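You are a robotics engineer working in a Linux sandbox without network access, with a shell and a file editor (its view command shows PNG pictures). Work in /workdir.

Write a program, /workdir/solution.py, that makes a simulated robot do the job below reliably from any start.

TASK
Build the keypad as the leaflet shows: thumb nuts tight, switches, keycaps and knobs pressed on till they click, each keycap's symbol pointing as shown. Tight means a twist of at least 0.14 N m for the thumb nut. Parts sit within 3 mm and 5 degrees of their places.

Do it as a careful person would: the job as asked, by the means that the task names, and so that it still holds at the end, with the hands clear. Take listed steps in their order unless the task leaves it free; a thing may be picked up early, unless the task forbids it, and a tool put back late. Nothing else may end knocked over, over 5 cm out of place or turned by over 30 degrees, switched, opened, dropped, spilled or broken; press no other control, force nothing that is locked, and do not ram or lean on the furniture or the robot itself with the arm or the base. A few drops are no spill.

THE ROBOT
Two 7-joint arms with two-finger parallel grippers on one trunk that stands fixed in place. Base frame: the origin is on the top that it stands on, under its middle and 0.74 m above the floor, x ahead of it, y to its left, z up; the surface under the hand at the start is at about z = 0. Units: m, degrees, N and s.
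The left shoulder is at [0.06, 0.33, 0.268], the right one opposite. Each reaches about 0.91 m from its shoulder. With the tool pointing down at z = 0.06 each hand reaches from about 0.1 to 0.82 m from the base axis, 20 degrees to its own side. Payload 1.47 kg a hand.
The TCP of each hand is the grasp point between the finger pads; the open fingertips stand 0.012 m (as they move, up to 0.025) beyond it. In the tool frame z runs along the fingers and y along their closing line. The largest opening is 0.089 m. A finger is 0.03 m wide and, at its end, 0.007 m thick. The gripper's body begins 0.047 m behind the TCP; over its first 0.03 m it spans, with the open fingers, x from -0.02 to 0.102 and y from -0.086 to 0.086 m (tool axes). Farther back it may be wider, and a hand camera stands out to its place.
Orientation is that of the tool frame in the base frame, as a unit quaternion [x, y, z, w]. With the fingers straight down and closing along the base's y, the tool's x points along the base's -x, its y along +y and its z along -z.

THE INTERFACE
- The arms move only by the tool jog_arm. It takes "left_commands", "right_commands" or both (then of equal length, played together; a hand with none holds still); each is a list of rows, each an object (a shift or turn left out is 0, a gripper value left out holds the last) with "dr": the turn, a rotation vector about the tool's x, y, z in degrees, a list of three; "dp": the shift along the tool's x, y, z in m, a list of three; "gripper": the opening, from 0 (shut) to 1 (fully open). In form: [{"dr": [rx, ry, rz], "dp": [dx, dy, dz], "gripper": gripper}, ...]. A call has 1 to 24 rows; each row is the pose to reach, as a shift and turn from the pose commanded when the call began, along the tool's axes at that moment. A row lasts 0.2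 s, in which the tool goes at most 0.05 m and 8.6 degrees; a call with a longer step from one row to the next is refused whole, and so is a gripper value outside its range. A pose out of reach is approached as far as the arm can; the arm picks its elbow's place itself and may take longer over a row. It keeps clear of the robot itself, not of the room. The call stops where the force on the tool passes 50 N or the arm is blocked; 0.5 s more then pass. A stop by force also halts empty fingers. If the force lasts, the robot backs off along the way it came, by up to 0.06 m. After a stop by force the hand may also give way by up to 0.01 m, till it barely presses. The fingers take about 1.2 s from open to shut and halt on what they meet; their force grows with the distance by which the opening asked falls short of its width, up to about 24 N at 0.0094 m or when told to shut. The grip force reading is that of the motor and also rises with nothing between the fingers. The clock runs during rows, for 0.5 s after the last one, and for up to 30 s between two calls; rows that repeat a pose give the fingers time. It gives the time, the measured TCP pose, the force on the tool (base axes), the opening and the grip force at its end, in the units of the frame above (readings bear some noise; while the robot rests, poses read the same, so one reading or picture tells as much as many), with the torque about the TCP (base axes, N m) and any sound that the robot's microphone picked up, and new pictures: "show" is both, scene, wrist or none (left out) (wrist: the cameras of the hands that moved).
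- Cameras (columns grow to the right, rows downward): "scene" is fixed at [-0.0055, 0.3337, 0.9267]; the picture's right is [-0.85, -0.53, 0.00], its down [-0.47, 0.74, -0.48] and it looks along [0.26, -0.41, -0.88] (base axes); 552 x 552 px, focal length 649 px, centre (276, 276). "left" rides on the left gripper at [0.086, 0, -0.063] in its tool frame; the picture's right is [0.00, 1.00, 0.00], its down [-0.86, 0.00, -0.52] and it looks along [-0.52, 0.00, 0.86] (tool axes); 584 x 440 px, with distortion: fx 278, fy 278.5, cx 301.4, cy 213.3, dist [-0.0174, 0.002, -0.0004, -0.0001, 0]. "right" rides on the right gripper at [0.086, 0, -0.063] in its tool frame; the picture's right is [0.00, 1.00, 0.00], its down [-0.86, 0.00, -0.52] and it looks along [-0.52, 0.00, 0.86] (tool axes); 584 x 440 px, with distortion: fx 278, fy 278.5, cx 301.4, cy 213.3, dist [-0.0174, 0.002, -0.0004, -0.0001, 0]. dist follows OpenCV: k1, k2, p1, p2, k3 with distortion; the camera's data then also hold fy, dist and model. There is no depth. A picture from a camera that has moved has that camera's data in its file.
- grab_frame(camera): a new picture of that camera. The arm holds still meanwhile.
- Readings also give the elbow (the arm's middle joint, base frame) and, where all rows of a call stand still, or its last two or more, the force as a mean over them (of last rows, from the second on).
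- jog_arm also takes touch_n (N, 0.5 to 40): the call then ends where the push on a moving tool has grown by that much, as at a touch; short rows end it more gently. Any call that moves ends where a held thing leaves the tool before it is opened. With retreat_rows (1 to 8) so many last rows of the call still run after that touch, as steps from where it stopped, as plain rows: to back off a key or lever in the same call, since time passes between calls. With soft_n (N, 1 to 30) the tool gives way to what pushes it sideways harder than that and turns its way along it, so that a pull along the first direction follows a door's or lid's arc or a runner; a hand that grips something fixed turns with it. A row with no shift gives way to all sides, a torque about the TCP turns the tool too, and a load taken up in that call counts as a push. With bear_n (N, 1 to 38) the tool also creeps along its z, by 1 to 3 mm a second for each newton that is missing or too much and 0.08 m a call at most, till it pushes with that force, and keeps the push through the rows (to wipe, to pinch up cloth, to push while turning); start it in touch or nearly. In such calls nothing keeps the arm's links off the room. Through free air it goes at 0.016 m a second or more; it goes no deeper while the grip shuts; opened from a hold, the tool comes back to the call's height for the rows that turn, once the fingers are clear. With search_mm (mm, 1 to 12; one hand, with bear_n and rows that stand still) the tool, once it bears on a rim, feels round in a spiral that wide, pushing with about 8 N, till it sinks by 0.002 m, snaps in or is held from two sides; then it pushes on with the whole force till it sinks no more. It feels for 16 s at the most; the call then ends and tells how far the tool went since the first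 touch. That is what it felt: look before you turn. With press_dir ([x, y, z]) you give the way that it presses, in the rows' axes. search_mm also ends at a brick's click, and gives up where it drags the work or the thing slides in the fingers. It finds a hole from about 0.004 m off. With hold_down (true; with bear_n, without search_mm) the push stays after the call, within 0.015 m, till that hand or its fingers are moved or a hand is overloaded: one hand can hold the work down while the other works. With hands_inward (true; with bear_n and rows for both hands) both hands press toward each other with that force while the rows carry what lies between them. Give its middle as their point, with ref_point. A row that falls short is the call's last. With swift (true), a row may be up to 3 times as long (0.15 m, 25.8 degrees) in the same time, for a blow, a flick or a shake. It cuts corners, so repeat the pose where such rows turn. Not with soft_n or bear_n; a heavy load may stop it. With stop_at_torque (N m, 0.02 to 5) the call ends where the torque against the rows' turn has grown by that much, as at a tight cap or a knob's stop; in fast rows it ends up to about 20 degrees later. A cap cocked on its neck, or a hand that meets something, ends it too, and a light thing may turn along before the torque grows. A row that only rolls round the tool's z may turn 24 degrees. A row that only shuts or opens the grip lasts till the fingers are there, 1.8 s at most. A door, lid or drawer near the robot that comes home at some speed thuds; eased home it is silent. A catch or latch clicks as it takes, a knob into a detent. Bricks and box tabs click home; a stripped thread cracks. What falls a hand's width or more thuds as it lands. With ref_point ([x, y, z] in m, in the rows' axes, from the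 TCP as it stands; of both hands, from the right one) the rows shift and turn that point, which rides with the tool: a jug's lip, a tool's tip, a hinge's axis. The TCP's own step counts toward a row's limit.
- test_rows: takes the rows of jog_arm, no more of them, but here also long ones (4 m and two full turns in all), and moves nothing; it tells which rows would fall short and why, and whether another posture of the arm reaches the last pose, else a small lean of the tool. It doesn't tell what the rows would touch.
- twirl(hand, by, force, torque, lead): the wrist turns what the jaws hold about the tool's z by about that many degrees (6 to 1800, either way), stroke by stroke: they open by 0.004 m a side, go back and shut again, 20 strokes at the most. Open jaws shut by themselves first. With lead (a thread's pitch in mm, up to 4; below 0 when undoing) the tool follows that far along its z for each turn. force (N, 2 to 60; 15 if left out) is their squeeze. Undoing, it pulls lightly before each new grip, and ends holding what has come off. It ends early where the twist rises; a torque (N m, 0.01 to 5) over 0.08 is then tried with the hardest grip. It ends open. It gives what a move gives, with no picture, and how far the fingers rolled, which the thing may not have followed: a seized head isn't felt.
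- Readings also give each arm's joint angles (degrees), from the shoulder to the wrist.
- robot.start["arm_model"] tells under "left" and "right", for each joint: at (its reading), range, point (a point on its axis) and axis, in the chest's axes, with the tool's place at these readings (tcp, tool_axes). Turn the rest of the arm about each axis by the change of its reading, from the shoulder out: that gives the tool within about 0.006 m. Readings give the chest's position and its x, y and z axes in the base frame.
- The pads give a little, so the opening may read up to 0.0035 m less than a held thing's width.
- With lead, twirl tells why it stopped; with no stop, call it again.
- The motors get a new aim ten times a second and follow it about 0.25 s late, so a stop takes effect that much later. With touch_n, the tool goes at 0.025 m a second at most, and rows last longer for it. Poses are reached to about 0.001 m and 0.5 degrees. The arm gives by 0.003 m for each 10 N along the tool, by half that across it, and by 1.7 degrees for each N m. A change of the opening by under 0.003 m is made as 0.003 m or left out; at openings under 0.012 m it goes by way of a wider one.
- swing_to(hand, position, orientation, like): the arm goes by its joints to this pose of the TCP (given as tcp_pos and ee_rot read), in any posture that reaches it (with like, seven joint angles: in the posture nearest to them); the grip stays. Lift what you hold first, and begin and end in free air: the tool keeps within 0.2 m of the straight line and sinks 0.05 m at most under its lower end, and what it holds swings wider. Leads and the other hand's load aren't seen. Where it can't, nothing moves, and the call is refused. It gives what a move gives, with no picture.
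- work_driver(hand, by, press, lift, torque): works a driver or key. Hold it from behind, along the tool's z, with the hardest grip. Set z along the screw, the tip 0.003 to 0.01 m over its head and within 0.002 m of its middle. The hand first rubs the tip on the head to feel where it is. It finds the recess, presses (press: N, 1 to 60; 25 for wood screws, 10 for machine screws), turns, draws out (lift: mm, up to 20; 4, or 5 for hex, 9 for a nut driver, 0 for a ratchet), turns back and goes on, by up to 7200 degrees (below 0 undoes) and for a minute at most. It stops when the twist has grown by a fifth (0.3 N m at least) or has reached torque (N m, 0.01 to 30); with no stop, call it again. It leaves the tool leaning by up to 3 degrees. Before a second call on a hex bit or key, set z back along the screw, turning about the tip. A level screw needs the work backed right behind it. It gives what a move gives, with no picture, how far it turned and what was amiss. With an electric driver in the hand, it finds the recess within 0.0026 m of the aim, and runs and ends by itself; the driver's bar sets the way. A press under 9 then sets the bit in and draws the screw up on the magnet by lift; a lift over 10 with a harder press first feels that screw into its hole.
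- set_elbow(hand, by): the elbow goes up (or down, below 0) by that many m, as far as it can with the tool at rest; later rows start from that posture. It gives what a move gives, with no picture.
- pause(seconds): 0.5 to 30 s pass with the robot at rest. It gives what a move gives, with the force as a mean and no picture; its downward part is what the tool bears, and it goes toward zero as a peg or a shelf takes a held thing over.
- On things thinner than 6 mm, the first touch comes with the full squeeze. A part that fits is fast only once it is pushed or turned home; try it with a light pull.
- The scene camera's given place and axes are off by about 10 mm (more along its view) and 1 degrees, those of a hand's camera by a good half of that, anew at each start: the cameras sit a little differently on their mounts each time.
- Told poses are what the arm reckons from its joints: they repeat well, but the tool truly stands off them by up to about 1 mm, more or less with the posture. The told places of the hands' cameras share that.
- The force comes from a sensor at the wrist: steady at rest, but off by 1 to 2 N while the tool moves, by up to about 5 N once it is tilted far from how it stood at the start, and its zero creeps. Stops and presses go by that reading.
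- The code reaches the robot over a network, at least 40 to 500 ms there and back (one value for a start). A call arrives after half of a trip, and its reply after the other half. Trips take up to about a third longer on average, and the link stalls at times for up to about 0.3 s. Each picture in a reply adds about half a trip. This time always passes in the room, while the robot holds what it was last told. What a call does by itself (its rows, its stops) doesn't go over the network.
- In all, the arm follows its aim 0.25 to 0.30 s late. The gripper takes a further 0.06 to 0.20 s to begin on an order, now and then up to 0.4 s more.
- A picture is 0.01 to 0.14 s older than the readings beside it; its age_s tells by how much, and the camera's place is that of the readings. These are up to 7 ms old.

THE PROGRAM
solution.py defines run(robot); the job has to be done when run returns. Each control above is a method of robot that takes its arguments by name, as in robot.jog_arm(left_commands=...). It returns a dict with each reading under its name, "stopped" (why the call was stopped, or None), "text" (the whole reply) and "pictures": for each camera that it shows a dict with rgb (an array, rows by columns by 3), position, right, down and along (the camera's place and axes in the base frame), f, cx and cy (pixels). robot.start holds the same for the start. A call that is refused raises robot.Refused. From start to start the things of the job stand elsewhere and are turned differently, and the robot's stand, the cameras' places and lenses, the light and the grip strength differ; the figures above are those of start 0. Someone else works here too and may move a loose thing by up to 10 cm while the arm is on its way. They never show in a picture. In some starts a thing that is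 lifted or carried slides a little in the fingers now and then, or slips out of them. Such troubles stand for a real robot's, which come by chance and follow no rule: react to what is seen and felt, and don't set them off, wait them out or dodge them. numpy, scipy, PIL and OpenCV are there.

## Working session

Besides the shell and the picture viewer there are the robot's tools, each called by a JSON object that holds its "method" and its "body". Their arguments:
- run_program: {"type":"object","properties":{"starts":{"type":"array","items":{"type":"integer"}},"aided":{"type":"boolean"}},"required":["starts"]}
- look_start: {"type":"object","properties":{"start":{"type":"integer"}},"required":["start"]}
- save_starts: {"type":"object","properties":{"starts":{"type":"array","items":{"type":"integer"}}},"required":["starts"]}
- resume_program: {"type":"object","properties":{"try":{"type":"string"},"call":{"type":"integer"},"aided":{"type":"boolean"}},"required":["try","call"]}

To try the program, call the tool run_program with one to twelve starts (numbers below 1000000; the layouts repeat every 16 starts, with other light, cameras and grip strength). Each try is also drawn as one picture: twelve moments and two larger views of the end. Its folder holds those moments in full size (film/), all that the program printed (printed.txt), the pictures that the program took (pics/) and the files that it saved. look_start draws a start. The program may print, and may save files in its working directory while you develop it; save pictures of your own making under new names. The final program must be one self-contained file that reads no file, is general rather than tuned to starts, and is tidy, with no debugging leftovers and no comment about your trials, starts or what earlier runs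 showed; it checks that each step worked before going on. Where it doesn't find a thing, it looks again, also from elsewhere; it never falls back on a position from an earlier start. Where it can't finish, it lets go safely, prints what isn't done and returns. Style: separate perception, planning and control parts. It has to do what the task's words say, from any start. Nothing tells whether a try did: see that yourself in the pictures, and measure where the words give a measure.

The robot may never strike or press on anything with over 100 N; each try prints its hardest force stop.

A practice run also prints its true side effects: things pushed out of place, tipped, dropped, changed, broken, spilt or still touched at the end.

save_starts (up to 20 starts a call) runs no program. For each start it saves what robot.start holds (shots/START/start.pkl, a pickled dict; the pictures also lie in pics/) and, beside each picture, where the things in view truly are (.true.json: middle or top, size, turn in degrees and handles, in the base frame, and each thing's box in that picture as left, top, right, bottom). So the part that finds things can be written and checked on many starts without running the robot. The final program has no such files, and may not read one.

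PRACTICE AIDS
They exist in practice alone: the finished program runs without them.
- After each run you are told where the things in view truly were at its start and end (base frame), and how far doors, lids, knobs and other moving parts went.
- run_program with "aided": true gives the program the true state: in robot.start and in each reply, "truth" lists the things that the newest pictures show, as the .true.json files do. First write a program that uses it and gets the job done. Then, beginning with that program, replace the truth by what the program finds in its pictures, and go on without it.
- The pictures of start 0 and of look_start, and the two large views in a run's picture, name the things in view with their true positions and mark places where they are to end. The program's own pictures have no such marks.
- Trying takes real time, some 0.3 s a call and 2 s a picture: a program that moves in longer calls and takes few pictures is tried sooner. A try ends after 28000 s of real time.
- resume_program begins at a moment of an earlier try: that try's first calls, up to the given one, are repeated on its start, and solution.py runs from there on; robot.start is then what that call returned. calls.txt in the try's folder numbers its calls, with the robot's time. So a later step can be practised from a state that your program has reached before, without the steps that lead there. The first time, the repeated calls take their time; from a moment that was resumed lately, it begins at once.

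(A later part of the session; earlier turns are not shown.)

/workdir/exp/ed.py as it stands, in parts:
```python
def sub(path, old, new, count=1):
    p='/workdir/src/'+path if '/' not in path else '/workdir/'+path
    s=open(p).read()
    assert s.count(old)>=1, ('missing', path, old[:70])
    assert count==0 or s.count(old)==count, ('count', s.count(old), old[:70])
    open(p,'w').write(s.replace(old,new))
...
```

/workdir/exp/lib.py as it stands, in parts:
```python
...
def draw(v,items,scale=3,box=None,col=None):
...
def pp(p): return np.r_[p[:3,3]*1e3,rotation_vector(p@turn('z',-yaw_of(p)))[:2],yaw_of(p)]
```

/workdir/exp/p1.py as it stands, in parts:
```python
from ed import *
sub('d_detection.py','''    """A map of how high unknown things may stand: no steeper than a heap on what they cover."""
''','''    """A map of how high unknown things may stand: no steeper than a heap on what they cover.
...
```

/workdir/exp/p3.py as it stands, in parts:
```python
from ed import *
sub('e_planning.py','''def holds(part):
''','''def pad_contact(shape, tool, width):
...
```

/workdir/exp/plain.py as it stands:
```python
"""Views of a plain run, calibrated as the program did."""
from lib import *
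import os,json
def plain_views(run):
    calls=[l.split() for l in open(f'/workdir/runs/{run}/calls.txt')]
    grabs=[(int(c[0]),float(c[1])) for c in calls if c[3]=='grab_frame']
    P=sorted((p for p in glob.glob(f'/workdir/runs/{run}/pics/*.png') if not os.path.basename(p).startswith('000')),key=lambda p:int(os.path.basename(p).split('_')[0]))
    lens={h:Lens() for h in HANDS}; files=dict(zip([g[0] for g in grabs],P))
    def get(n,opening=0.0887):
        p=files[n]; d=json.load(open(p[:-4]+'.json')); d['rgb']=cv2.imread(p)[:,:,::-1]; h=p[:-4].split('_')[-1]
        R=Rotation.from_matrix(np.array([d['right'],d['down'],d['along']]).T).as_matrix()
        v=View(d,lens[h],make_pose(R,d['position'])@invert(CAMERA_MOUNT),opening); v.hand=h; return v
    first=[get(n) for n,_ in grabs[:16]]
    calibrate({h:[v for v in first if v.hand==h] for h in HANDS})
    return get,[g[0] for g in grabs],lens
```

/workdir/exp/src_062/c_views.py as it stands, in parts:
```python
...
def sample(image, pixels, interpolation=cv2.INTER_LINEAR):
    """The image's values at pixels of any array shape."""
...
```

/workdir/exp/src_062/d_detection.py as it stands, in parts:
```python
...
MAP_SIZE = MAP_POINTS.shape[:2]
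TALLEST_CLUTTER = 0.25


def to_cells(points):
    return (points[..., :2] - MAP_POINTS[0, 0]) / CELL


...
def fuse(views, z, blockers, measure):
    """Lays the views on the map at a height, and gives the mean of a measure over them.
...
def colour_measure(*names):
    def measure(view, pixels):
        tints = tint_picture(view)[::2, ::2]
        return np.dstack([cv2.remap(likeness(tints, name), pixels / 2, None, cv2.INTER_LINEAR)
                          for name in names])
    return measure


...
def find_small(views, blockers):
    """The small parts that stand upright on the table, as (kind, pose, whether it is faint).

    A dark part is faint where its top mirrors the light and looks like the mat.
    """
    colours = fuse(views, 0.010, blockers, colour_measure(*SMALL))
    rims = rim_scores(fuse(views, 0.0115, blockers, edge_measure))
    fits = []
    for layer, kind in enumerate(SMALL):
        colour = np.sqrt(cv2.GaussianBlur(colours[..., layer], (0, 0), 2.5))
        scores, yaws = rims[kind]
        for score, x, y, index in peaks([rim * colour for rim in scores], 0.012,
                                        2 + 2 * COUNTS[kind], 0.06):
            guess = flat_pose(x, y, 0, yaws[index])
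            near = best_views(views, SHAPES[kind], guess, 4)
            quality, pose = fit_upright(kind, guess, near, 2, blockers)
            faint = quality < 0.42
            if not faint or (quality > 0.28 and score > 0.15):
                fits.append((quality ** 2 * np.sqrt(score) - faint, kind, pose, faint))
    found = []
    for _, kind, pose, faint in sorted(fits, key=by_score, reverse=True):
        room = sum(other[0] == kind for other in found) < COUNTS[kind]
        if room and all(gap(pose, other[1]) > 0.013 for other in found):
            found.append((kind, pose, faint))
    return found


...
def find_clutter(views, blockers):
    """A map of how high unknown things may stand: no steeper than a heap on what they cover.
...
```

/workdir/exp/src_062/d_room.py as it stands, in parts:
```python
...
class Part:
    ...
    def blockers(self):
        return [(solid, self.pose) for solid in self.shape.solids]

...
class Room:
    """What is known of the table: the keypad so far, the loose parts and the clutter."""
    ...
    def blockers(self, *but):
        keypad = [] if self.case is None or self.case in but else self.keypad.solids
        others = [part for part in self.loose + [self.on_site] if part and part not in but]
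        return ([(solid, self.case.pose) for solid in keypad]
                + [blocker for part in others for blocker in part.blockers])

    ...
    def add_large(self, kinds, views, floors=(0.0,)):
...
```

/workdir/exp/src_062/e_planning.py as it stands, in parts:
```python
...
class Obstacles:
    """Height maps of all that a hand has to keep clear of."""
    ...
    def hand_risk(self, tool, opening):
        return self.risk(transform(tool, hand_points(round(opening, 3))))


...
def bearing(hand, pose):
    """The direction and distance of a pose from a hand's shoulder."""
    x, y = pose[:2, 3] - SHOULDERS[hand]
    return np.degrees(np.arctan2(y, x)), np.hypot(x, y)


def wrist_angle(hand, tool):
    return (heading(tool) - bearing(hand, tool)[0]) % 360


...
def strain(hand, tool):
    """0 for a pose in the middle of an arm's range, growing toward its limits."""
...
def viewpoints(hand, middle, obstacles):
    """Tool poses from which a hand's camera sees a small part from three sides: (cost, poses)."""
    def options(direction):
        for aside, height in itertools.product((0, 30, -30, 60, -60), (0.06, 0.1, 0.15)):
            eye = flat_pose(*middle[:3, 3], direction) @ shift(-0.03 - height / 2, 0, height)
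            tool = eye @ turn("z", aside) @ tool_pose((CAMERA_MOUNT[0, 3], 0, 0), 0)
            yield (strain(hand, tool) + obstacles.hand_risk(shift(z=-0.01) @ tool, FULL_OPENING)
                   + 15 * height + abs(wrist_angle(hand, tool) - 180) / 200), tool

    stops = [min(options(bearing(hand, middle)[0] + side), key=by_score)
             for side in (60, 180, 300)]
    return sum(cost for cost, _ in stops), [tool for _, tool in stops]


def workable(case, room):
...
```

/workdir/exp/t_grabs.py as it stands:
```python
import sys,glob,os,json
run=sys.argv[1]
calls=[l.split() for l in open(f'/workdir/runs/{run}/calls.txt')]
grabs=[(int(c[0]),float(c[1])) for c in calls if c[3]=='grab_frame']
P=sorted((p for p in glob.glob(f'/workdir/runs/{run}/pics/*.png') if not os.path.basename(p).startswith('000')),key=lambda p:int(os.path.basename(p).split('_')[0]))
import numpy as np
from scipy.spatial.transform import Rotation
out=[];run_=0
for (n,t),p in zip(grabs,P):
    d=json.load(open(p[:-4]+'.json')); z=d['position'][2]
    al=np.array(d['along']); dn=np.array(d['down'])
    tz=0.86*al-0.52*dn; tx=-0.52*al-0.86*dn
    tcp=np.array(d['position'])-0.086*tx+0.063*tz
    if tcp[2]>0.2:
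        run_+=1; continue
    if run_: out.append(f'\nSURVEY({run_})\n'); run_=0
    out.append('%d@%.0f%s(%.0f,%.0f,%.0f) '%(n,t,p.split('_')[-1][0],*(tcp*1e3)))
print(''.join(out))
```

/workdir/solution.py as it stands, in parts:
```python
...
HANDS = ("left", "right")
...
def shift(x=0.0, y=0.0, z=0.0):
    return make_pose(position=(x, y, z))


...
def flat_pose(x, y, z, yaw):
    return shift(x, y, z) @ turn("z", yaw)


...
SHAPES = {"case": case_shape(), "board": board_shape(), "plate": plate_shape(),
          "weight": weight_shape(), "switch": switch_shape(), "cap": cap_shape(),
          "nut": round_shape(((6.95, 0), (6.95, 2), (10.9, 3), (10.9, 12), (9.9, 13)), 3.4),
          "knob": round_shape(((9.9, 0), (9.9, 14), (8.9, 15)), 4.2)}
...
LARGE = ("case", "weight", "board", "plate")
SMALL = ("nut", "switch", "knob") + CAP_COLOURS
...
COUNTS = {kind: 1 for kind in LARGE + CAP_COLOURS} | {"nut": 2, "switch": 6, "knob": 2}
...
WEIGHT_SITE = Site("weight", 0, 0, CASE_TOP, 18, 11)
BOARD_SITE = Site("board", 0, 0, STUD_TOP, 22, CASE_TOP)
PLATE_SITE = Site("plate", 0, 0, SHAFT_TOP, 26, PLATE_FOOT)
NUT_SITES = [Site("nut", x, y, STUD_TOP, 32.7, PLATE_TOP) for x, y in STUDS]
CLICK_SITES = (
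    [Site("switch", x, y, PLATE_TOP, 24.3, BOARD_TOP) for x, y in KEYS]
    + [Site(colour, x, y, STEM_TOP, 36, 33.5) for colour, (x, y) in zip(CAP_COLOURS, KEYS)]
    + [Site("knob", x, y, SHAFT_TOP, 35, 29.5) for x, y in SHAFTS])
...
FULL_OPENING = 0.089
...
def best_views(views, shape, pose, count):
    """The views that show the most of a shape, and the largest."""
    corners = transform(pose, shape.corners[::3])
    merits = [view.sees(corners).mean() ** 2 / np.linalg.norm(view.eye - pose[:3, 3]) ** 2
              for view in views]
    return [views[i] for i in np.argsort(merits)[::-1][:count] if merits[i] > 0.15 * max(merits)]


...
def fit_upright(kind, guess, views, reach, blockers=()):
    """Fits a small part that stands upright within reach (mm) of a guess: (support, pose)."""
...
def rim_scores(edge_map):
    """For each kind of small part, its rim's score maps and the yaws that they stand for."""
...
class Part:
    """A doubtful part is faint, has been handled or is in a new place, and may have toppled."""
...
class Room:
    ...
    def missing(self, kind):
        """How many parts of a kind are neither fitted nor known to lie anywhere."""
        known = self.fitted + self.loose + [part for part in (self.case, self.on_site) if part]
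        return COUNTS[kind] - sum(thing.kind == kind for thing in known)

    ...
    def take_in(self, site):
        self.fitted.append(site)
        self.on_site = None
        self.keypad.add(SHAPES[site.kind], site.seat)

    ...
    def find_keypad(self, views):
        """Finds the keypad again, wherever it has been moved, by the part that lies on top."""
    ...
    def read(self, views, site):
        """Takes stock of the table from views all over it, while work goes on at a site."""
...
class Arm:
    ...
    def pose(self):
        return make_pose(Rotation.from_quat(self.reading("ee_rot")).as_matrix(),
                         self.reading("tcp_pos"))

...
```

View /workdir/v/a.png

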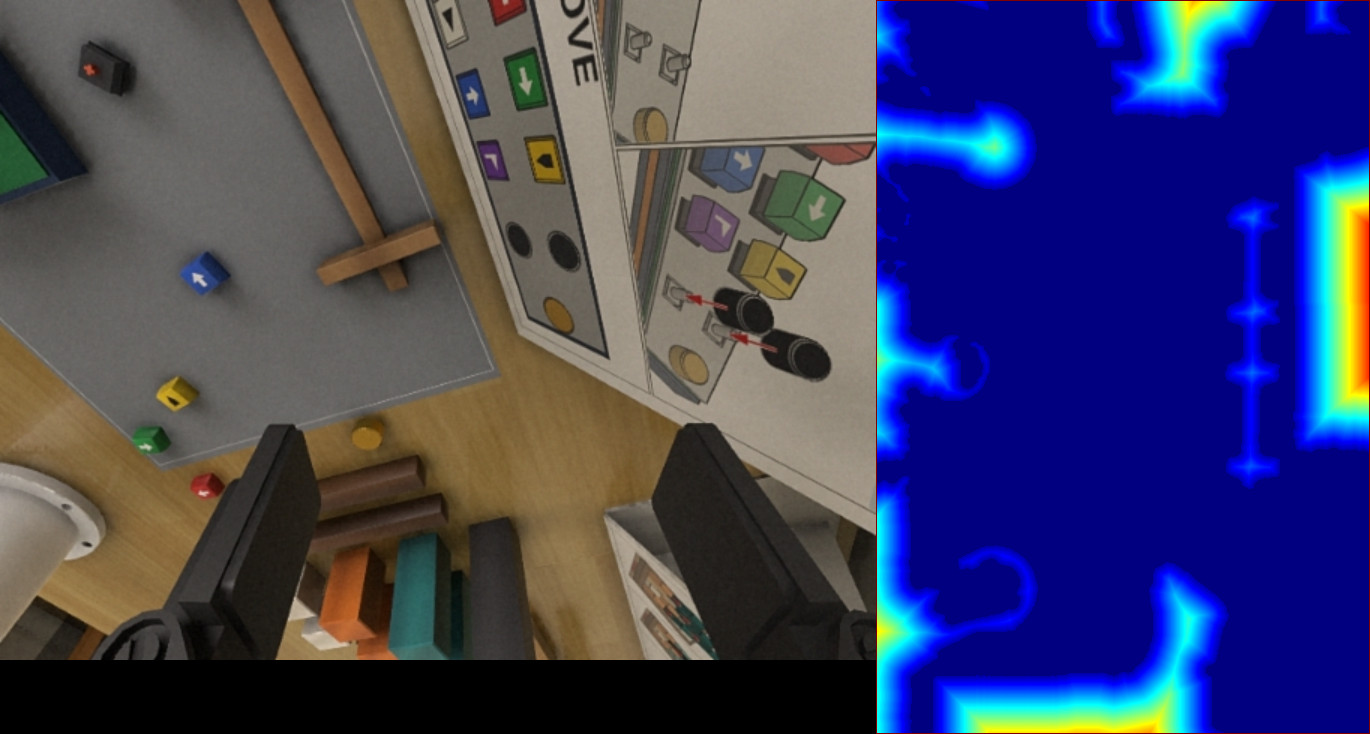

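```bash
cd /workdir/exp; cat > t_clut.py <<'E'
from plain import *
for run in sys.argv[1:]:
    get,G,lens=plain_views(run)
    V=[get(n) for n in G[:16]]
    room=Room(); room.add_large(("board","plate","case"),V); room.add_large(("weight",),V)
    B=room.blockers(); C=np.float32(find_clutter(V,B))
    # places where the run really gripped small parts
    import json
    S=find_small(V,B)
    vals=sorted([(float(sample(C,to_cells(p[None,:3,3]))[0]),k,p[:2,3].round(3).tolist(),bool(f)) for k,p,f in S],reverse=True)
    print(run,len(S),['%.3f %s %s %s'%v for v in vals[:3]],flush=True)
    pickle.dump((C,S),open(f'clut_{run}.pkl','wb'))
E
A=$(cd ../runs; ls -d 063_*); B=$(cd ../runs; ls -d 064_*)
(OMP_NUM_THREADS=1 timeout 420 python3 t_clut.py $A > clutA.txt 2>&1 &) ; OMP_NUM_THREADS=1 timeout 420 python3 t_clut.py $B > clutB.txt 2>&1; sleep 5; cat clutA.txt clutB.txt
```

```text
063_start3008 16 ['0.040 nut [0.362, -0.013] False', '0.038 yellow [0.287, -0.21] False', '0.036 red [0.375, -0.083] False']
063_start3009 16 ['0.038 blue [0.243, -0.234] False', '0.038 green [0.236, 0.054] False', '0.037 purple [0.253, -0.13] False']
063_start3010 16 ['0.040 nut [0.252, -0.27] False', '0.038 purple [0.316, -0.25] False', '0.035 knob [0.349, -0.17] False']
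063_start3011 15 ['0.037 red [0.357, -0.304] False', '0.037 purple [0.325, -0.204] False', '0.036 white [0.277, -0.27] False']
063_start3012 16 ['0.043 nut [0.234, -0.144] False', '0.040 red [0.229, -0.059] False', '0.040 yellow [0.286, -0.083] False']
064_start3000 16 ['0.039 nut [0.362, -0.265] False', '0.039 nut [0.425, -0.285] False', '0.038 blue [0.319, -0.028] False']
064_start3001 16 ['0.041 yellow [0.29, -0.004] False', '0.041 purple [0.333, -0.047] False', '0.041 nut [0.361, 0.157] False']
064_start3002 16 ['0.041 yellow [0.359, -0.34] False', '0.036 switch [0.376, -0.072] False', '0.035 switch [0.29, 0.018] False']
064_start3003 16 ['0.041 nut [0.426, -0.295] False', '0.039 nut [0.23, -0.214] False', '0.038 red [0.36, -0.3] False']
064_start3004 16 ['0.043 nut [0.227, -0.113] False', '0.042 yellow [0.276, -0.266] False', '0.038 blue [0.35, -0.199] False']
```

```bash
cd /workdir/exp; cat clutA.txt clutB.txt | tail -6; grep -n "^def lookouts" -A22 ../src/e_planning.py; python3 - <<'E'
from ed import *
sub('d_detection.py','''TALLEST_CLUTTER = 0.25
''','''TALLEST_CLUTTER = 0.25
TALL_CLUTTER = 0.075
''')
sub('d_detection.py','''    A dark part is faint where its top mirrors the light and looks like the mat.
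    """
    colours = fuse(views, 0.010, blockers, colour_measure(*SMALL))
''','''    A dark part is faint where its top mirrors the light and looks like the mat. What shows
    amid tall clutter is no part, but another thing or a picture on the leaflet.
    """
    colours = fuse(views, 0.010, blockers, colour_measure(*SMALL))
    colours[find_clutter(views, blockers) > TALL_CLUTTER] = 0
''')
sub('e_planning.py','''    """Tool poses from which a hand's camera sees a small part from three sides: (cost, poses)."""
''','''    """Free poses from which a hand sees a small part from up to three sides: (cost, poses)."""
''')
sub('e_planning.py','''    return sum(cost for cost, _ in stops), [tool for _, tool in stops]
''','''    free = [tool for _, tool in stops if obstacles.hand_risk(tool, FULL_OPENING) < 5]
    return sum(cost for cost, _ in stops), free
''')
E
./mk.sh final; awk 'length>100' ../solution.py; diff solution_062.py ../solution.py
cat > t_3004b.py <<'E'
from plain import *
get,G,lens=plain_views('064_start3004')
room=Room(); room.read([get(n) for n in G[:16]],None); print('first',len(room.loose),{k:room.missing(k) for k in COUNTS if room.missing(k)})
room.loose=[p for p in room.loose if p.kind not in LARGE]
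for s in (WEIGHT_SITE,BOARD_SITE): room.take_in(s)
room.handled=set(('weight','board','plate'))
room.read([get(n) for n in G if 124<n<183],PLATE_SITE)
print('second',[(p.kind,p.pose[:2,3].round(3).tolist()) for p in room.loose if p.doubtful], {k:room.missing(k) for k in COUNTS if room.missing(k)})
O=Obstacles(room)
for P in ((0.59,-0.237),(0.55,-0.11),(0.50,-0.2),(0.495,-0.06),(0.163,-0.314),(0.14,-0.33),(0.023,-0.166),(0.008,0.089),(0.08,0.0),(0.38,-0.36),(0.43,0.375),(0.3,-0.03),(0.06,0.25)):
    print(P,[(h,round(viewpoints(h,shift(*P,0.007),O)[0],1),len(viewpoints(h,shift(*P,0.007),O)[1])) for h in HANDS])
E
python3 t_3004b.py
```

```text
063_start3012 16 ['0.043 nut [0.234, -0.144] False', '0.040 red [0.229, -0.059] False', '0.040 yellow [0.286, -0.083] False']
064_start3000 16 ['0.039 nut [0.362, -0.265] False', '0.039 nut [0.425, -0.285] False', '0.038 blue [0.319, -0.028] False']
064_start3001 16 ['0.041 yellow [0.29, -0.004] False', '0.041 purple [0.333, -0.047] False', '0.041 nut [0.361, 0.157] False']
064_start3002 16 ['0.041 yellow [0.359, -0.34] False', '0.036 switch [0.376, -0.072] False', '0.035 switch [0.29, 0.018] False']
064_start3003 16 ['0.041 nut [0.426, -0.295] False', '0.039 nut [0.23, -0.214] False', '0.038 red [0.36, -0.3] False']
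064_start3004 16 ['0.043 nut [0.227, -0.113] False', '0.042 yellow [0.276, -0.266] False', '0.038 blue [0.35, -0.199] False']
353:def lookouts(grasp, part, obstacles):
354-    """Poses over a grasp from which the camera sees the part as steeply as it can."""
355-    above = backed_off(grasp.tool)
356-    for ahead in (0.07, 0.045, 0.02) if part.kind in SMALL else ():
357-        pose = shift(*ahead * turn("z", heading(above))[:3, 0]) @ above
358-        _, down, along = transform(invert(pose @ CAMERA_MOUNT), part.middle[:3, 3])
359-        if (abs(down) < 0.55 * along and strain(grasp.hand, pose) < strain(grasp.hand, above) + 1.5
360-                and obstacles.hand_risk(shift(z=-0.01) @ pose, grasp.opening) < 0.5):
361-            yield pose
362-    yield above
363-
364-
365-def tucked_in(size):
366-    """Poses of a flat block, from its place on a pocket's rim, that bring one end of it in.
367-
368-    A corner dips in well inside the walls and is run against them; then the block levels out.
369-    """
370-    corner = shift(*size[:2] / 2)
371-    for outward, z, roll, pitch in ((-2, 2, 7, 5), (-2, -1.8, 7, 5), (1.3, -1.8, 7, 5),
372-                                    (1, -2, 0, 5), (0.7, -2.5, 0, 2)):
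373-        yield (corner @ shift(outward * MM, outward * MM, z * MM) @ turn("y", pitch)
374-               @ turn("x", -roll) @ invert(corner))
375-
709a710
> TALL_CLUTTER = 0.075
967c968,969
<     A dark part is faint where its top mirrors the light and looks like the mat.
---
>     A dark part is faint where its top mirrors the light and looks like the mat. What shows
>     amid tall clutter is no part, but another thing or a picture on the leaflet.
969a972
>     colours[find_clutter(views, blockers) > TALL_CLUTTER] = 0
1753c1756
<     """Tool poses from which a hand's camera sees a small part from three sides: (cost, poses)."""
---
>     """Free poses from which a hand sees a small part from up to three sides: (cost, poses)."""
1763c1766,1767
<     return sum(cost for cost, _ in stops), [tool for _, tool in stops]
---
>     free = [tool for _, tool in stops if obstacles.hand_risk(tool, FULL_OPENING) < 5]
>     return sum(cost for cost, _ in stops), free
first 19 {}
second [] {'nut': 1, 'switch': 1}
(0.59, -0.237) [('left', np.float64(71.9), 1), ('right', np.float64(32.0), 2)]
(0.55, -0.11) [('left', np.float64(27.3), 2), ('right', np.float64(21.4), 2)]
(0.5, -0.2) [('left', np.float64(15.2), 2), ('right', np.float64(13.6), 2)]
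(0.495, -0.06) [('left', np.float64(6.7), 3), ('right', np.float64(5.4), 3)]
(0.163, -0.314) [('left', np.float64(47.5), 2), ('right', np.float64(8.8), 3)]
(0.14, -0.33) [('left', np.float64(71.2), 2), ('right', np.float64(33.9), 1)]
(0.023, -0.166) [('left', np.float64(10.7), 3), ('right', np.float64(6.8), 3)]
(0.008, 0.089) [('left', np.float64(22.9), 2), ('right', np.float64(17.7), 2)]
(0.08, 0.0) [('left', np.float64(22.5), 2), ('right', np.float64(22.5), 2)]
(0.38, -0.36) [('left', np.float64(24.0), 3), ('right', np.float64(4.7), 3)]
(0.43, 0.375) [('left', np.float64(3.9), 3), ('right', np.float64(42.6), 3)]
(0.3, -0.03) [('left', np.float64(3.3), 3), ('right', np.float64(3.3), 3)]
(0.06, 0.25) [('left', np.float64(33.5), 1), ('right', np.float64(58.4), 2)]
```

```bash
cd /workdir/exp; python3 - <<'E'
from ed import *
sub('e_planning.py','''            yield (strain(hand, tool) + obstacles.hand_risk(shift(z=-0.01) @ tool, FULL_OPENING)
                   + 15 * height + abs(wrist_angle(hand, tool) - 180) / 200), tool

    stops = [min(options(bearing(hand, middle)[0] + side), key=by_score)
             for side in (60, 180, 300)]
    free = [tool for _, tool in stops if obstacles.hand_risk(tool, FULL_OPENING) < 5]
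    return sum(cost for cost, _ in stops), free
''','''            risk = obstacles.hand_risk(shift(z=-0.01) @ tool, FULL_OPENING)
            if risk < 5.5:
                yield (strain(hand, tool) + risk + 15 * height
                       + abs(wrist_angle(hand, tool) - 180) / 200), tool

    stops = [min(options(bearing(hand, middle)[0] + side), key=by_score, default=(20, None))
             for side in (60, 180, 300)]
    return sum(cost for cost, _ in stops), [tool for _, tool in stops if tool is not None]
''')
E
./mk.sh final; awk 'length>100' ../solution.py; python3 t_3004b.py | sed 's/np.float64//g'
```

```text
first 19 {}
second [] {'nut': 1, 'switch': 1}
(0.59, -0.237) [('left', (48.2), 1), ('right', (25.2), 2)]
(0.55, -0.11) [('left', (26.3), 2), ('right', (24.4), 2)]
(0.5, -0.2) [('left', (16.6), 3), ('right', (22.4), 2)]
(0.495, -0.06) [('left', (6.7), 3), ('right', (5.4), 3)]
(0.163, -0.314) [('left', (38.4), 2), ('right', (8.8), 3)]
(0.14, -0.33) [('left', (52.3), 2), ('right', (42.7), 1)]
(0.023, -0.166) [('left', (10.7), 3), ('right', (6.8), 3)]
(0.008, 0.089) [('left', (23.7), 2), ('right', (24.8), 2)]
(0.08, 0.0) [('left', (23.6), 2), ('right', (23.6), 2)]
(0.38, -0.36) [('left', (24.0), 3), ('right', (4.7), 3)]
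(0.43, 0.375) [('left', (3.9), 3), ('right', (42.6), 3)]
(0.3, -0.03) [('left', (3.3), 3), ('right', (3.3), 3)]
(0.06, 0.25) [('left', (42.7), 1), ('right', (34.4), 2)]
```

{"method": "run_program", "body": {"starts": [3004,4001,4003,4005,4006,4009,4011,4013]}}

```text
start 3004: the program ran to its end; ended at 1344 s after 775 calls; force stops 0; side effects: none; picture: runs/065_start3004/film.png
truly, at the start (base frame, m): keypad case middle [0.305, -0.033, 0.017], turned -94.0 degrees; brass weight middle [0.4, 0.24, 0.005], turned 74.0 degrees; circuit board middle [0.18, 0.19, 0.01], turned -122.0 degrees; switch plate middle [0.448, -0.151, 0.016], turned -89.0 degrees; thumb nut middle [0.382, -0.341, 0.007], turned 148.0 degrees; thumb nut middle [0.228, -0.113, 0.007], turned -83.0 degrees; key switch middle [0.289, 0.121, 0.008], turned 163.0 degrees; key switch middle [0.086, -0.053, 0.008], turned -3.0 degrees; key switch middle [0.384, 0.048, 0.008], turned 137.0 degrees; key switch middle [0.373, -0.102, 0.008], turned 38.0 degrees; key switch middle [0.22, -0.002, 0.008], turned 179.0 degrees; key switch middle [0.36, 0.119, 0.008], turned -138.0 degrees; red keycap middle [0.234, -0.353, 0.006], turned -2.0 degrees; green keycap middle [0.229, -0.295, 0.006], turned -16.0 degrees; yellow keycap middle [0.277, -0.266, 0.006], turned -169.0 degrees; white keycap middle [0.191, -0.036, 0.006], turned -2.0 degrees
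truly, at the end (base frame, m): keypad case middle [0.304, -0.033, 0.017], turned -94.0 degrees; circuit board middle [0.304, -0.032, 0.029], turned -94.0 degrees; switch plate middle [0.303, -0.032, 0.025], turned -94.0 degrees; thumb nut middle [0.298, -0.116, 0.033], turned 151.0 degrees; thumb nut middle [0.31, 0.051, 0.033], turned -107.0 degrees; key switch middle [0.321, -0.037, 0.029], turned -4.0 degrees; key switch middle [0.285, -0.035, 0.029], turned 176.0 degrees; red keycap middle [0.325, 0.018, 0.039], turned -94.0 degrees; green keycap middle [0.323, -0.01, 0.039], turned -94.0 degrees; yellow keycap middle [0.321, -0.037, 0.039], turned -94.0 degrees; white keycap middle [0.289, 0.021, 0.039], turned -94.0 degrees; blue keycap middle [0.287, -0.007, 0.039], turned -94.0 degrees; purple keycap middle [0.285, -0.035, 0.039], turned -94.0 degrees; dial knob middle [0.285, -0.075, 0.036], turned 52.0 degrees; dial knob middle [0.317, -0.077, 0.036], turned -38.0 degrees; teal block middle [0.362, -0.497, 0.043], turned -90.0 degrees
Trying again, as the thumb nut isn't where it was.
The keypad is built.

start 4001: the program ran to its end; ended at 1519 s after 783 calls; force stops 0; side effects: none; picture: runs/065_start4001/film.png
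truly, at the start (base frame, m): keypad case middle [0.349, -0.055, 0.017], turned -90.0 degrees; brass weight middle [0.136, 0.133, 0.005], turned 129.0 degrees; circuit board middle [0.35, 0.186, 0.01], turned 32.0 degrees; switch plate middle [0.452, -0.15, 0.016], turned -91.0 degrees; thumb nut middle [0.171, -0.182, 0.007], turned -31.0 degrees; thumb nut middle [0.115, -0.184, 0.007], turned 94.0 degrees; key switch middle [0.209, -0.004, 0.008], turned 88.0 degrees; key switch middle [0.085, -0.001, 0.008], turned 20.0 degrees; key switch middle [0.089, 0.206, 0.008], turned 60.0 degrees; key switch middle [0.122, -0.139, 0.008], turned -74.0 degrees; key switch middle [0.162, 0.023, 0.008], turned 57.0 degrees; key switch middle [0.206, 0.093, 0.008], turned -30.0 degrees; red keycap middle [0.074, -0.185, 0.006], turned 25.0 degrees; green keycap middle [0.236, 0.054, 0.006], turned 71.0 degrees; yellow keycap middle [0.354, -0.345, 0.006], turned 15.0 degrees; white keycap middle [0.205, -0.055, 0.006], turned 165.0 degrees
truly, at the end (base frame, m): keypad case middle [0.348, -0.057, 0.017], turned -91.0 degrees; circuit board middle [0.348, -0.057, 0.029], turned -91.0 degrees; switch plate middle [0.348, -0.057, 0.025], turned -91.0 degrees; thumb nut middle [0.349, 0.027, 0.033], turned -165.0 degrees; thumb nut middle [0.346, -0.141, 0.033], turned 139.0 degrees; key switch middle [0.366, -0.061, 0.029], turned 179.0 degrees; key switch middle [0.331, -0.004, 0.029], turned -92.0 degrees; key switch middle [0.33, -0.06, 0.029], turned 89.0 degrees; key switch middle [0.33, -0.032, 0.029], turned -1.0 degrees; red keycap middle [0.367, -0.005, 0.039], turned -91.0 degrees; green keycap middle [0.366, -0.033, 0.039], turned -91.0 degrees; yellow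 keycap middle [0.366, -0.061, 0.039], turned -92.0 degrees; white keycap middle [0.331, -0.004, 0.039], turned -92.0 degrees; blue keycap middle [0.33, -0.032, 0.039], turned -91.0 degrees; purple keycap middle [0.33, -0.06, 0.039], turned -91.0 degrees; dial knob middle [0.363, -0.101, 0.036], turned -60.0 degrees
Trying again, as the switch isn't where it was.
The keypad is built.

start 4003: the program ran to its end; ended at 1429 s after 704 calls; force stops 0; side effects: none; picture: runs/065_start4003/film.png
truly, at the start (base frame, m): keypad case middle [0.328, -0.062, 0.017], turned -83.0 degrees; brass weight middle [0.363, 0.132, 0.005], turned -98.0 degrees; circuit board middle [0.162, -0.097, 0.02], turned 121.0 degrees; switch plate middle [0.435, -0.155, 0.016], turned -90.0 degrees; thumb nut middle [0.176, 0.088, 0.007], turned -139.0 degrees; key switch middle [0.497, 0.09, 0.008], turned 96.0 degrees; key switch middle [0.242, 0.159, 0.008], turned 134.0 degrees; key switch middle [0.353, 0.233, 0.008], turned 104.0 degrees; key switch middle [0.242, 0.059, 0.008], turned 127.0 degrees; key switch middle [0.294, 0.093, 0.008], turned -44.0 degrees; key switch middle [0.247, 0.206, 0.008], turned -115.0 degrees; red keycap middle [0.356, -0.303, 0.006], turned -161.0 degrees; green keycap middle [0.217, -0.062, 0.006], turned -112.0 degrees; yellow keycap middle [0.358, -0.347, 0.006], turned -4.0 degrees; white keycap middle [0.276, -0.269, 0.006], turned 81.0 degrees; purple keycap middle [0.324, -0.204, 0.006], turned -115.0 degrees
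truly, at the end (base frame, m): keypad case middle [0.325, -0.06, 0.017], turned -83.0 degrees; circuit board middle [0.325, -0.06, 0.029], turned -83.0 degrees; switch plate middle [0.325, -0.06, 0.025], turned -83.0 degrees; thumb nut middle [0.315, 0.023, 0.033], turned 116.0 degrees; thumb nut middle [0.335, -0.143, 0.033], turned -112.0 degrees; key switch middle [0.305, -0.038, 0.029], turned -173.0 degrees; key switch middle [0.344, -0.061, 0.029], turned 97.0 degrees; key switch middle [0.301, -0.01, 0.029], turned 97.0 degrees; key switch middle [0.337, -0.006, 0.029], turned 97.0 degrees; key switch middle [0.34, -0.034, 0.029], turned -83.0 degrees; key switch middle [0.308, -0.066, 0.029], turned -173.0 degrees; red keycap middle [0.337, -0.006, 0.039], turned -83.0 degrees; green keycap middle [0.34, -0.034, 0.039], turned -83.0 degrees; yellow keycap middle [0.344, -0.061, 0.039], turned -83.0 degrees; white keycap middle [0.301, -0.01, 0.039], turned -83.0 degrees; blue keycap middle [0.305, -0.038, 0.039], turned -83.0 degrees
The keypad is built.

start 4005: the program ran to its end; ended at 2169 s after 1394 calls; force stops 0; side effects: none; picture: runs/065_start4005/film.png
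truly, at the start (base frame, m): keypad case middle [0.14, 0.106, 0.017], turned 63.0 degrees; brass weight middle [0.265, 0.214, 0.005], turned -115.0 degrees; circuit board middle [0.426, 0.238, 0.02], turned 120.0 degrees; switch plate middle [0.436, -0.105, 0.016], turned -90.0 degrees; thumb nut middle [0.362, -0.095, 0.007], turned 59.0 degrees; thumb nut middle [0.243, 0.031, 0.007], turned -14.0 degrees; key switch middle [0.155, 0.327, 0.008], turned -94.0 degrees; key switch middle [0.36, 0.0, 0.008], turned 89.0 degrees; key switch middle [0.127, -0.047, 0.008], turned 89.0 degrees; key switch middle [0.338, -0.204, 0.008], turned -65.0 degrees; key switch middle [0.28, 0.338, 0.008], turned 5.0 degrees; key switch middle [0.292, 0.041, 0.008], turned -13.0 degrees; red keycap middle [0.449, -0.254, 0.006], turned 115.0 degrees; green keycap middle [0.275, -0.16, 0.006], turned -128.0 degrees; yellow keycap middle [0.432, -0.322, 0.006], turned 28.0 degrees; white keycap middle [0.231, -0.116, 0.006], turned 84.0 degrees
truly, at the end (base frame, m): keypad case middle [0.215, 0.113, 0.017], turned -2.0 degrees; circuit board middle [0.215, 0.113, 0.029], turned -2.0 degrees; switch plate middle [0.215, 0.113, 0.025], turned -1.0 degrees; thumb nut middle [0.298, 0.111, 0.033], turned 133.0 degrees; thumb nut middle [0.131, 0.115, 0.033], turned -83.0 degrees; key switch middle [0.218, 0.095, 0.029], turned 88.0 degrees; key switch middle [0.219, 0.131, 0.029], turned 88.0 degrees; key switch middle [0.162, 0.097, 0.029], turned -1.0 degrees; red keycap middle [0.163, 0.133, 0.039], turned -2.0 degrees; green keycap middle [0.191, 0.132, 0.039], turned -2.0 degrees; yellow keycap middle [0.219, 0.131, 0.039], turned -2.0 degrees; white keycap middle [0.162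, 0.097, 0.039], turned -2.0 degrees; blue keycap middle [0.19, 0.096, 0.039], turned -2.0 degrees; purple keycap middle [0.218, 0.095, 0.039], turned -2.0 degrees; dial knob middle [0.259, 0.128, 0.036], turned 44.0 degrees; dial knob middle [0.259, 0.096, 0.036], turned 176.0 degrees
Trying again, as the weight slipped out of the fingers.
Trying again, as the weight slipped out of the fingers.
Trying again, as the thumb nut slipped out of the fingers.
Trying again, as the switch slipped out of the fingers.
Trying again, as the yellow keycap slipped out of the fingers.
Trying again, as the yellow keycap slipped out of the fingers.
Trying again, as the blue keycap has shifted in the fingers.
The keypad is built.

start 4006: the program ran to its end; ended at 1451 s after 832 calls; force stops 0; side effects: none; picture: runs/065_start4006/film.png
truly, at the start (base frame, m): keypad case middle [0.283, 0.049, 0.017], turned -91.0 degrees; brass weight middle [0.152, 0.232, 0.005], turned -37.0 degrees; circuit board middle [0.483, 0.017, 0.019], turned 92.0 degrees; switch plate middle [0.432, -0.034, 0.016], turned -88.0 degrees; thumb nut middle [0.307, -0.135, 0.007], turned 171.0 degrees; thumb nut middle [0.36, -0.192, 0.007], turned -100.0 degrees; key switch middle [0.361, 0.3, 0.008], turned 11.0 degrees; key switch middle [0.278, 0.214, 0.008], turned -175.0 degrees; key switch middle [0.36, 0.202, 0.008], turned 40.0 degrees; key switch middle [0.23, 0.332, 0.008], turned 18.0 degrees; key switch middle [0.182, 0.17, 0.008], turned 137.0 degrees; key switch middle [0.161, 0.311, 0.008], turned -129.0 degrees; red keycap middle [0.129, -0.12, 0.006], turned -110.0 degrees; green keycap middle [0.122, 0.061, 0.006], turned 85.0 degrees; yellow keycap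 middle [0.216, -0.012, 0.006], turned -79.0 degrees; white keycap middle [0.148, -0.035, 0.006], turned -110.0 degrees
truly, at the end (base frame, m): keypad case middle [0.283, 0.048, 0.017], turned -91.0 degrees; circuit board middle [0.283, 0.048, 0.029], turned -91.0 degrees; switch plate middle [0.283, 0.048, 0.025], turned -91.0 degrees; thumb nut middle [0.285, 0.132, 0.033], turned 119.0 degrees; thumb nut middle [0.281, -0.036, 0.033], turned -97.0 degrees; key switch middle [0.301, 0.043, 0.029], turned -1.0 degrees; key switch middle [0.265, 0.072, 0.029], turned -2.0 degrees; key switch middle [0.266, 0.1, 0.029], turned 88.0 degrees; key switch middle [0.265, 0.044, 0.029], turned 179.0 degrees; red keycap middle [0.302, 0.099, 0.039], turned -92.0 degrees; green keycap middle [0.301, 0.071, 0.039], turned -92.0 degrees; yellow keycap middle [0.301, 0.043, 0.039], turned -91.0 degrees; white keycap middle [0.266, 0.1, 0.039], turned -92.0 degrees; blue keycap middle [0.265, 0.072, 0.039], turned -91.0 degrees; purple keycap middle [0.265, 0.044, 0.039], turned -91.0 degrees; dial knob middle [0.298, 0.004, 0.036], turned 114.0 degrees
Trying again, as the thumb nut isn't where it was.
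The keypad is built.

start 4009: the program ran to its end; ended at 1257 s after 735 calls; force stops 0; side effects: none; picture: runs/065_start4009/film.png
truly, at the start (base frame, m): keypad case middle [0.284, 0.161, 0.017], turned -96.0 degrees; brass weight middle [0.307, 0.379, 0.005], turned -99.0 degrees; circuit board middle [0.426, 0.347, 0.022], turned 88.0 degrees; switch plate middle [0.428, 0.029, 0.016], turned -90.0 degrees; thumb nut middle [0.2, 0.052, 0.007], turned 162.0 degrees; thumb nut middle [0.361, 0.157, 0.007], turned -49.0 degrees; key switch middle [0.216, 0.33, 0.008], turned -109.0 degrees; key switch middle [0.13, 0.237, 0.008], turned 34.0 degrees; key switch middle [0.308, 0.304, 0.008], turned -176.0 degrees; key switch middle [0.356, 0.377, 0.008], turned 123.0 degrees; key switch middle [0.203, 0.387, 0.008], turned -97.0 degrees; red keycap middle [0.133, 0.001, 0.006], turned 103.0 degrees; green keycap middle [0.205, 0.118, 0.006], turned -37.0 degrees; yellow keycap middle [0.289, -0.004, 0.006], turned 167.0 degrees; white keycap middle [0.332, -0.122, 0.006], turned -82.0 degrees; blue keycap middle [0.491, 0.169, 0.006], turned -75.0 degrees
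truly, at the end (base frame, m): keypad case middle [0.281, 0.162, 0.017], turned -95.0 degrees; circuit board middle [0.281, 0.162, 0.029], turned -95.0 degrees; switch plate middle [0.281, 0.162, 0.025], turned -95.0 degrees; thumb nut middle [0.289, 0.246, 0.033], turned 160.0 degrees; thumb nut middle [0.274, 0.078, 0.033], turned -82.0 degrees; key switch middle [0.268, 0.215, 0.029], turned -95.0 degrees; key switch middle [0.265, 0.187, 0.029], turned 85.0 degrees; key switch middle [0.262, 0.159, 0.029], turned -5.0 degrees; key switch middle [0.301, 0.184, 0.029], turned 175.0 degrees; key switch middle [0.303, 0.212, 0.029], turned 85.0 degrees; key switch middle [0.298, 0.156, 0.029], turned 174.0 degrees; red keycap middle [0.303, 0.212, 0.039], turned -95.0 degrees; green keycap middle [0.301, 0.184, 0.039], turned -95.0 degrees; yellow keycap middle [0.298, 0.156, 0.039], turned -95.0 degrees; white keycap middle [0.268, 0.215, 0.039], turned -96.0 degrees; blue keycap middle [0.265, 0.187, 0.039], turned -95.0 degrees
The keypad is built.

start 4011: the program ran to its end; ended at 1541 s after 855 calls; force stops 0; side effects: none; picture: runs/065_start4011/film.png
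truly, at the start (base frame, m): keypad case middle [0.315, -0.074, 0.017], turned -89.0 degrees; brass weight middle [0.379, 0.177, 0.005], turned -90.0 degrees; circuit board middle [0.385, 0.201, 0.019], turned -7.0 degrees; switch plate middle [0.435, -0.155, 0.016], turned -90.0 degrees; thumb nut middle [0.427, -0.294, 0.007], turned 57.0 degrees; thumb nut middle [0.23, -0.213, 0.007], turned 17.0 degrees; key switch middle [0.368, 0.089, 0.008], turned -14.0 degrees; key switch middle [0.249, 0.247, 0.008], turned 84.0 degrees; key switch middle [0.212, 0.224, 0.008], turned 177.0 degrees; key switch middle [0.321, -0.199, 0.008], turned 107.0 degrees; key switch middle [0.104, -0.02, 0.008], turned -54.0 degrees; key switch middle [0.31, 0.099, 0.008], turned 5.0 degrees; red keycap middle [0.36, -0.299, 0.006], turned 38.0 degrees; green keycap middle [0.163, -0.314, 0.006], turned 155.0 degrees; yellow keycap middle [0.495, -0.061, 0.006], turned 101.0 degrees; white keycap middle [0.088, -0.231, 0.006], turned 147.0 degrees
truly, at the end (base frame, m): keypad case middle [0.312, -0.068, 0.017], turned -91.0 degrees; circuit board middle [0.312, -0.068, 0.029], turned -91.0 degrees; switch plate middle [0.312, -0.068, 0.025], turned -91.0 degrees; thumb nut middle [0.313, 0.016, 0.033], turned -48.0 degrees; thumb nut middle [0.31, -0.152, 0.033], turned 20.0 degrees; key switch middle [0.295, -0.043, 0.029], turned -1.0 degrees; key switch middle [0.294, -0.071, 0.029], turned 179.0 degrees; key switch middle [0.331, -0.044, 0.029], turned 89.0 degrees; key switch middle [0.33, -0.072, 0.029], turned -1.0 degrees; red keycap middle [0.331, -0.016, 0.039], turned -91.0 degrees; green keycap middle [0.331, -0.044, 0.039], turned -91.0 degrees; yellow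 keycap middle [0.33, -0.072, 0.039], turned -91.0 degrees; white keycap middle [0.295, -0.015, 0.039], turned -91.0 degrees; blue keycap middle [0.295, -0.043, 0.039], turned -91.0 degrees; purple keycap middle [0.294, -0.071, 0.039], turned -91.0 degrees; dial knob middle [0.328, -0.112, 0.036], turned 96.0 degrees
Trying again, as no weight is in sight.
The keypad is built.

start 4013: the program ran to its end; ended at 2500 s after 1395 calls; force stops 0; side effects: none; picture: runs/065_start4013/film.png
truly, at the start (base frame, m): keypad case middle [0.245, 0.01, 0.017], turned -90.0 degrees; brass weight middle [0.098, 0.111, 0.005], turned -47.0 degrees; circuit board middle [0.336, 0.095, 0.018], turned 69.0 degrees; switch plate middle [0.386, -0.106, 0.016], turned -90.0 degrees; thumb nut middle [0.282, -0.138, 0.007], turned -29.0 degrees; thumb nut middle [0.157, -0.094, 0.007], turned -163.0 degrees; key switch middle [0.008, 0.089, 0.008], turned -106.0 degrees; key switch middle [0.103, -0.047, 0.008], turned -128.0 degrees; key switch middle [0.265, 0.203, 0.008], turned 69.0 degrees; key switch middle [0.15, 0.182, 0.008], turned -117.0 degrees; key switch middle [0.174, 0.126, 0.008], turned 130.0 degrees; red keycap middle [0.164, 0.055, 0.006], turned -165.0 degrees; green keycap middle [0.122, -0.265, 0.006], turned 29.0 degrees; white keycap middle [0.47, -0.23, 0.006], turned 26.0 degrees; blue keycap middle [0.263, 0.15, 0.006], turned 55.0 degrees; purple keycap middle [0.266, -0.185, 0.006], turned 25.0 degrees
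truly, at the end (base frame, m): keypad case middle [0.247, 0.007, 0.017], turned -90.0 degrees; circuit board middle [0.247, 0.007, 0.029], turned -90.0 degrees; switch plate middle [0.247, 0.007, 0.025], turned -90.0 degrees; thumb nut middle [0.248, -0.077, 0.033], turned -88.0 degrees; thumb nut middle [0.247, 0.091, 0.033], turned -176.0 degrees; key switch middle [0.265, 0.031, 0.029], turned -90.0 degrees; key switch middle [0.265, 0.059, 0.029], turned -180.0 degrees; key switch middle [0.427, 0.175, 0.008], turned 173.0 degrees; key switch middle [0.229, 0.059, 0.029], turned 180.0 degrees; key switch middle [0.229, 0.031, 0.029], turned -179.0 degrees; key switch middle [0.265, 0.003, 0.029], turned 90.0 degrees; red keycap middle [0.164, 0.055, 0.006], turned -165.0 degrees; green keycap middle [0.122, -0.265, 0.006], turned 29.0 degrees; yellow keycap middle [0.31, 0.028, 0.006], turned -154.0 degrees; white keycap middle [0.47, -0.23, 0.006], turned 26.0 degrees; blue keycap middle [0.263, 0.15, 0.006], turned 55.0 degrees
Trying again, as the plate slipped out of the fingers.
Trying again, as the switch slipped out of the fingers.
Trying again, as something is in the way of the fingers at the switch.
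Trying again, as something is in the way of the hand at the switch.
Trying again, as something is in the way of the hand at the switch.
Trying again, as something is in the way of the fingers at the switch.
Trying again, as no switch is in sight.
Trying again, as no switch is in sight.
Trying again, as no switch is in sight.
Trying again, as no switch is in sight.
Trying again, as no switch is in sight.
Trying again, as no switch is in sight.
Not done: a switch, a red keycap, a green keycap, a yellow keycap, a white keycap, a blue keycap, a purple keycap, a knob, a knob
```

```bash
cd /workdir/exp; cp ../solution.py solution_065.py; rm -rf src_065; cp -r ../src src_065; python3 t_grabs.py 065_start4013 > g.txt; tail -n 22 g.txt | cut -c1-420; cat > t_4013.py <<'E'
from plain import *
get,G,lens=plain_views('065_start4013')
high=[n for n in G[-60:] if get(n).tool[2,3]>0.2][-16:]; print(high)
V=[get(n) for n in high]
room=Room(); room.case=Part('case',flat_pose(0.247,0.007,0,-90))
for s in [WEIGHT_SITE,BOARD_SITE,PLATE_SITE]+list(NUT_SITES)+list(CLICK_SITES[:5]): room.take_in(s)
room.find_keypad(V); B=room.blockers(); P=flat_pose(0.427,0.175,0,0)
C=find_clutter(V,B); c=np.round(to_cells(P[:3,3])).astype(int); win=(slice(c[1]-5,c[1]+6),slice(c[0]-5,c[0]+6)); print('clutter',C[c[1],c[0]])
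colour=np.sqrt(cv2.GaussianBlur(fuse(V,0.010,B,colour_measure('switch'))[...,0],(0,0),2.5)); sc,yaws=rim_scores(fuse(V,0.0115,B,edge_measure))['switch']
print('colour',colour[win].max(),'rim',np.max(sc,0)[win].max(),'prod',(np.max(sc,0)*colour)[win].max())
near=best_views(V,SHAPES['switch'],P,4); q,pose=fit_upright('switch',P,near,4,B); print('direct',q,pp(pose))
cv2.imwrite('/workdir/v/a.png',np.hstack([draw(v,[(SHAPES['switch'],pose)],2,(380,380)) for v in near]))
E
timeout 100 python3 t_4013.py
```

```text
SURVEY(16)
268@409l(193,-33,83) 271@414l(158,-92,49) 274@418l(158,-92,29) 279@422l(246,94,72) 287@493l(246,93,80) 295@545l(247,93,80) 305@560r(282,-208,83) 308@565r(282,-138,48) 311@569r(281,-139,28) 316@573r(245,-76,70) 324@643r(247,-76,79) 332@712r(246,-77,79) 336@716r(246,90,79) 344@762r(247,91,79) 348@766r(247,-76,79) 356@807r(247,-78,80) 360@810r(246,89,79) 368@832r(246,91,79) 373@840r(86,-35,86) 376@844r(102,-48,51) 379@8
SURVEY(16)
496@1013l(351,213,108) 499@1017l(348,203,108) 504@1029l(161,142,86) 507@1033l(173,126,52) 510@1037l(174,126,32) 515@1042l(266,3,68) 527@1056l(265,4,84) 532@1064l(82,23,83) 535@1068l(75,20,49) 538@1072l(69,18,30) 548@1092l(215,-58,87) 551@1096l(180,-119,52) 554@1100l(180,-118,32) 559@1104l(229,59,67) 568@1115l(229,59,84) 578@1134r(150,183,86) 581@1138r(149,183,51) 584@1142r(150,182,31) 589@1148r(229,31,66) 605@1167r(2
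SURVEY(16)
674@1270l(348,202,108) 677@1274l(353,213,108) 683@1288l(427,176,88) 
SURVEY(16)
745@1381l(353,213,108) 748@1385l(348,203,108) 753@1396l(426,176,87) 
SURVEY(16)
815@1494l(351,213,107) 818@1499l(347,203,108) 834@1521r(359,184,55) 837@1526r(387,179,39) 
SURVEY(16)
898@1622l(270,195,68) 901@1626l(200,142,68) 905@1633l(260,180,68) 908@1639l(325,20,105) 911@1643l(340,-124,106) 914@1645l(309,-5,65) 920@1659r(326,-23,107) 923@1662r(361,95,156) 926@1665r(311,2,66) 932@1674r(177,4,97) 935@1677r(218,38,97) 938@1679r(220,-14,97) 941@1688r(341,112,107) 944@1692r(336,196,67) 947@1694r(331,117,107) 
SURVEY(16)
1001@1787l(306,77,67) 1004@1790l(354,-35,107) 1007@1794l(317,105,107) 1015@1811r(341,112,106) 1018@1815r(336,195,66) 1021@1817r(331,116,107) 1024@1824r(301,-77,69) 1027@1827r(367,-49,109) 1030@1830r(333,-111,69) 
SURVEY(16)
1086@1930r(339,106,106) 1089@1934r(335,191,66) 1092@1937r(331,113,106) 1098@1954l(323,22,108) 1101@1958l(339,-122,108) 1104@1961l(315,15,108) 1113@1983r(325,-24,107) 1116@1987r(357,138,157) 1119@1990r(310,3,66) 1122@1998r(177,-21,101) 1125@2001r(218,12,102) 1128@2004r(219,-40,101) 
SURVEY(16)
1181@2108l(309,-4,68) 1184@2110l(339,-122,108) 1187@2114l(324,22,108) 1192@2128r(340,111,106) 1195@2132r(335,195,66) 1198@2134r(331,116,106) 1201@2142r(219,-100,87) 1204@2145r(267,-79,88) 1207@2148r(255,-129,88) 
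SURVEY(16)
1266@2261r(325,-22,106) 1269@2264r(361,95,156) 1272@2267r(310,3,66) 1278@2283l(324,22,108) 1281@2288l(340,-122,108) 1284@2290l(309,-4,68) 1293@2314r(333,113,106) 1296@2318r(326,196,67) 1299@2321r(313,137,66) 
SURVEY(16)
1354@2415l(269,195,68) 1358@2422l(284,264,68) 1361@2425l(258,180,68) 1366@2440r(340,112,106) 1369@2444r(335,195,67) 1372@2446r(330,117,106) 1378@2463l(322,20,107) 1381@2467l(338,-124,108) 1384@2469l(315,14,107) 1387@2476l(174,88,102) 1390@2478l(217,59,102) 1393@2481l(213,111,102) 
[1304, 1307, 1310, 1313, 1316, 1319, 1322, 1325, 1330, 1333, 1336, 1339, 1342, 1345, 1348, 1351]
clutter 0.09055303
colour 0.8260105 rim 0.3242146 prod 0.19480364
direct 0.5499407591458394 [426.53 175.22   0.01  -0.    -0.    -9.97]
```

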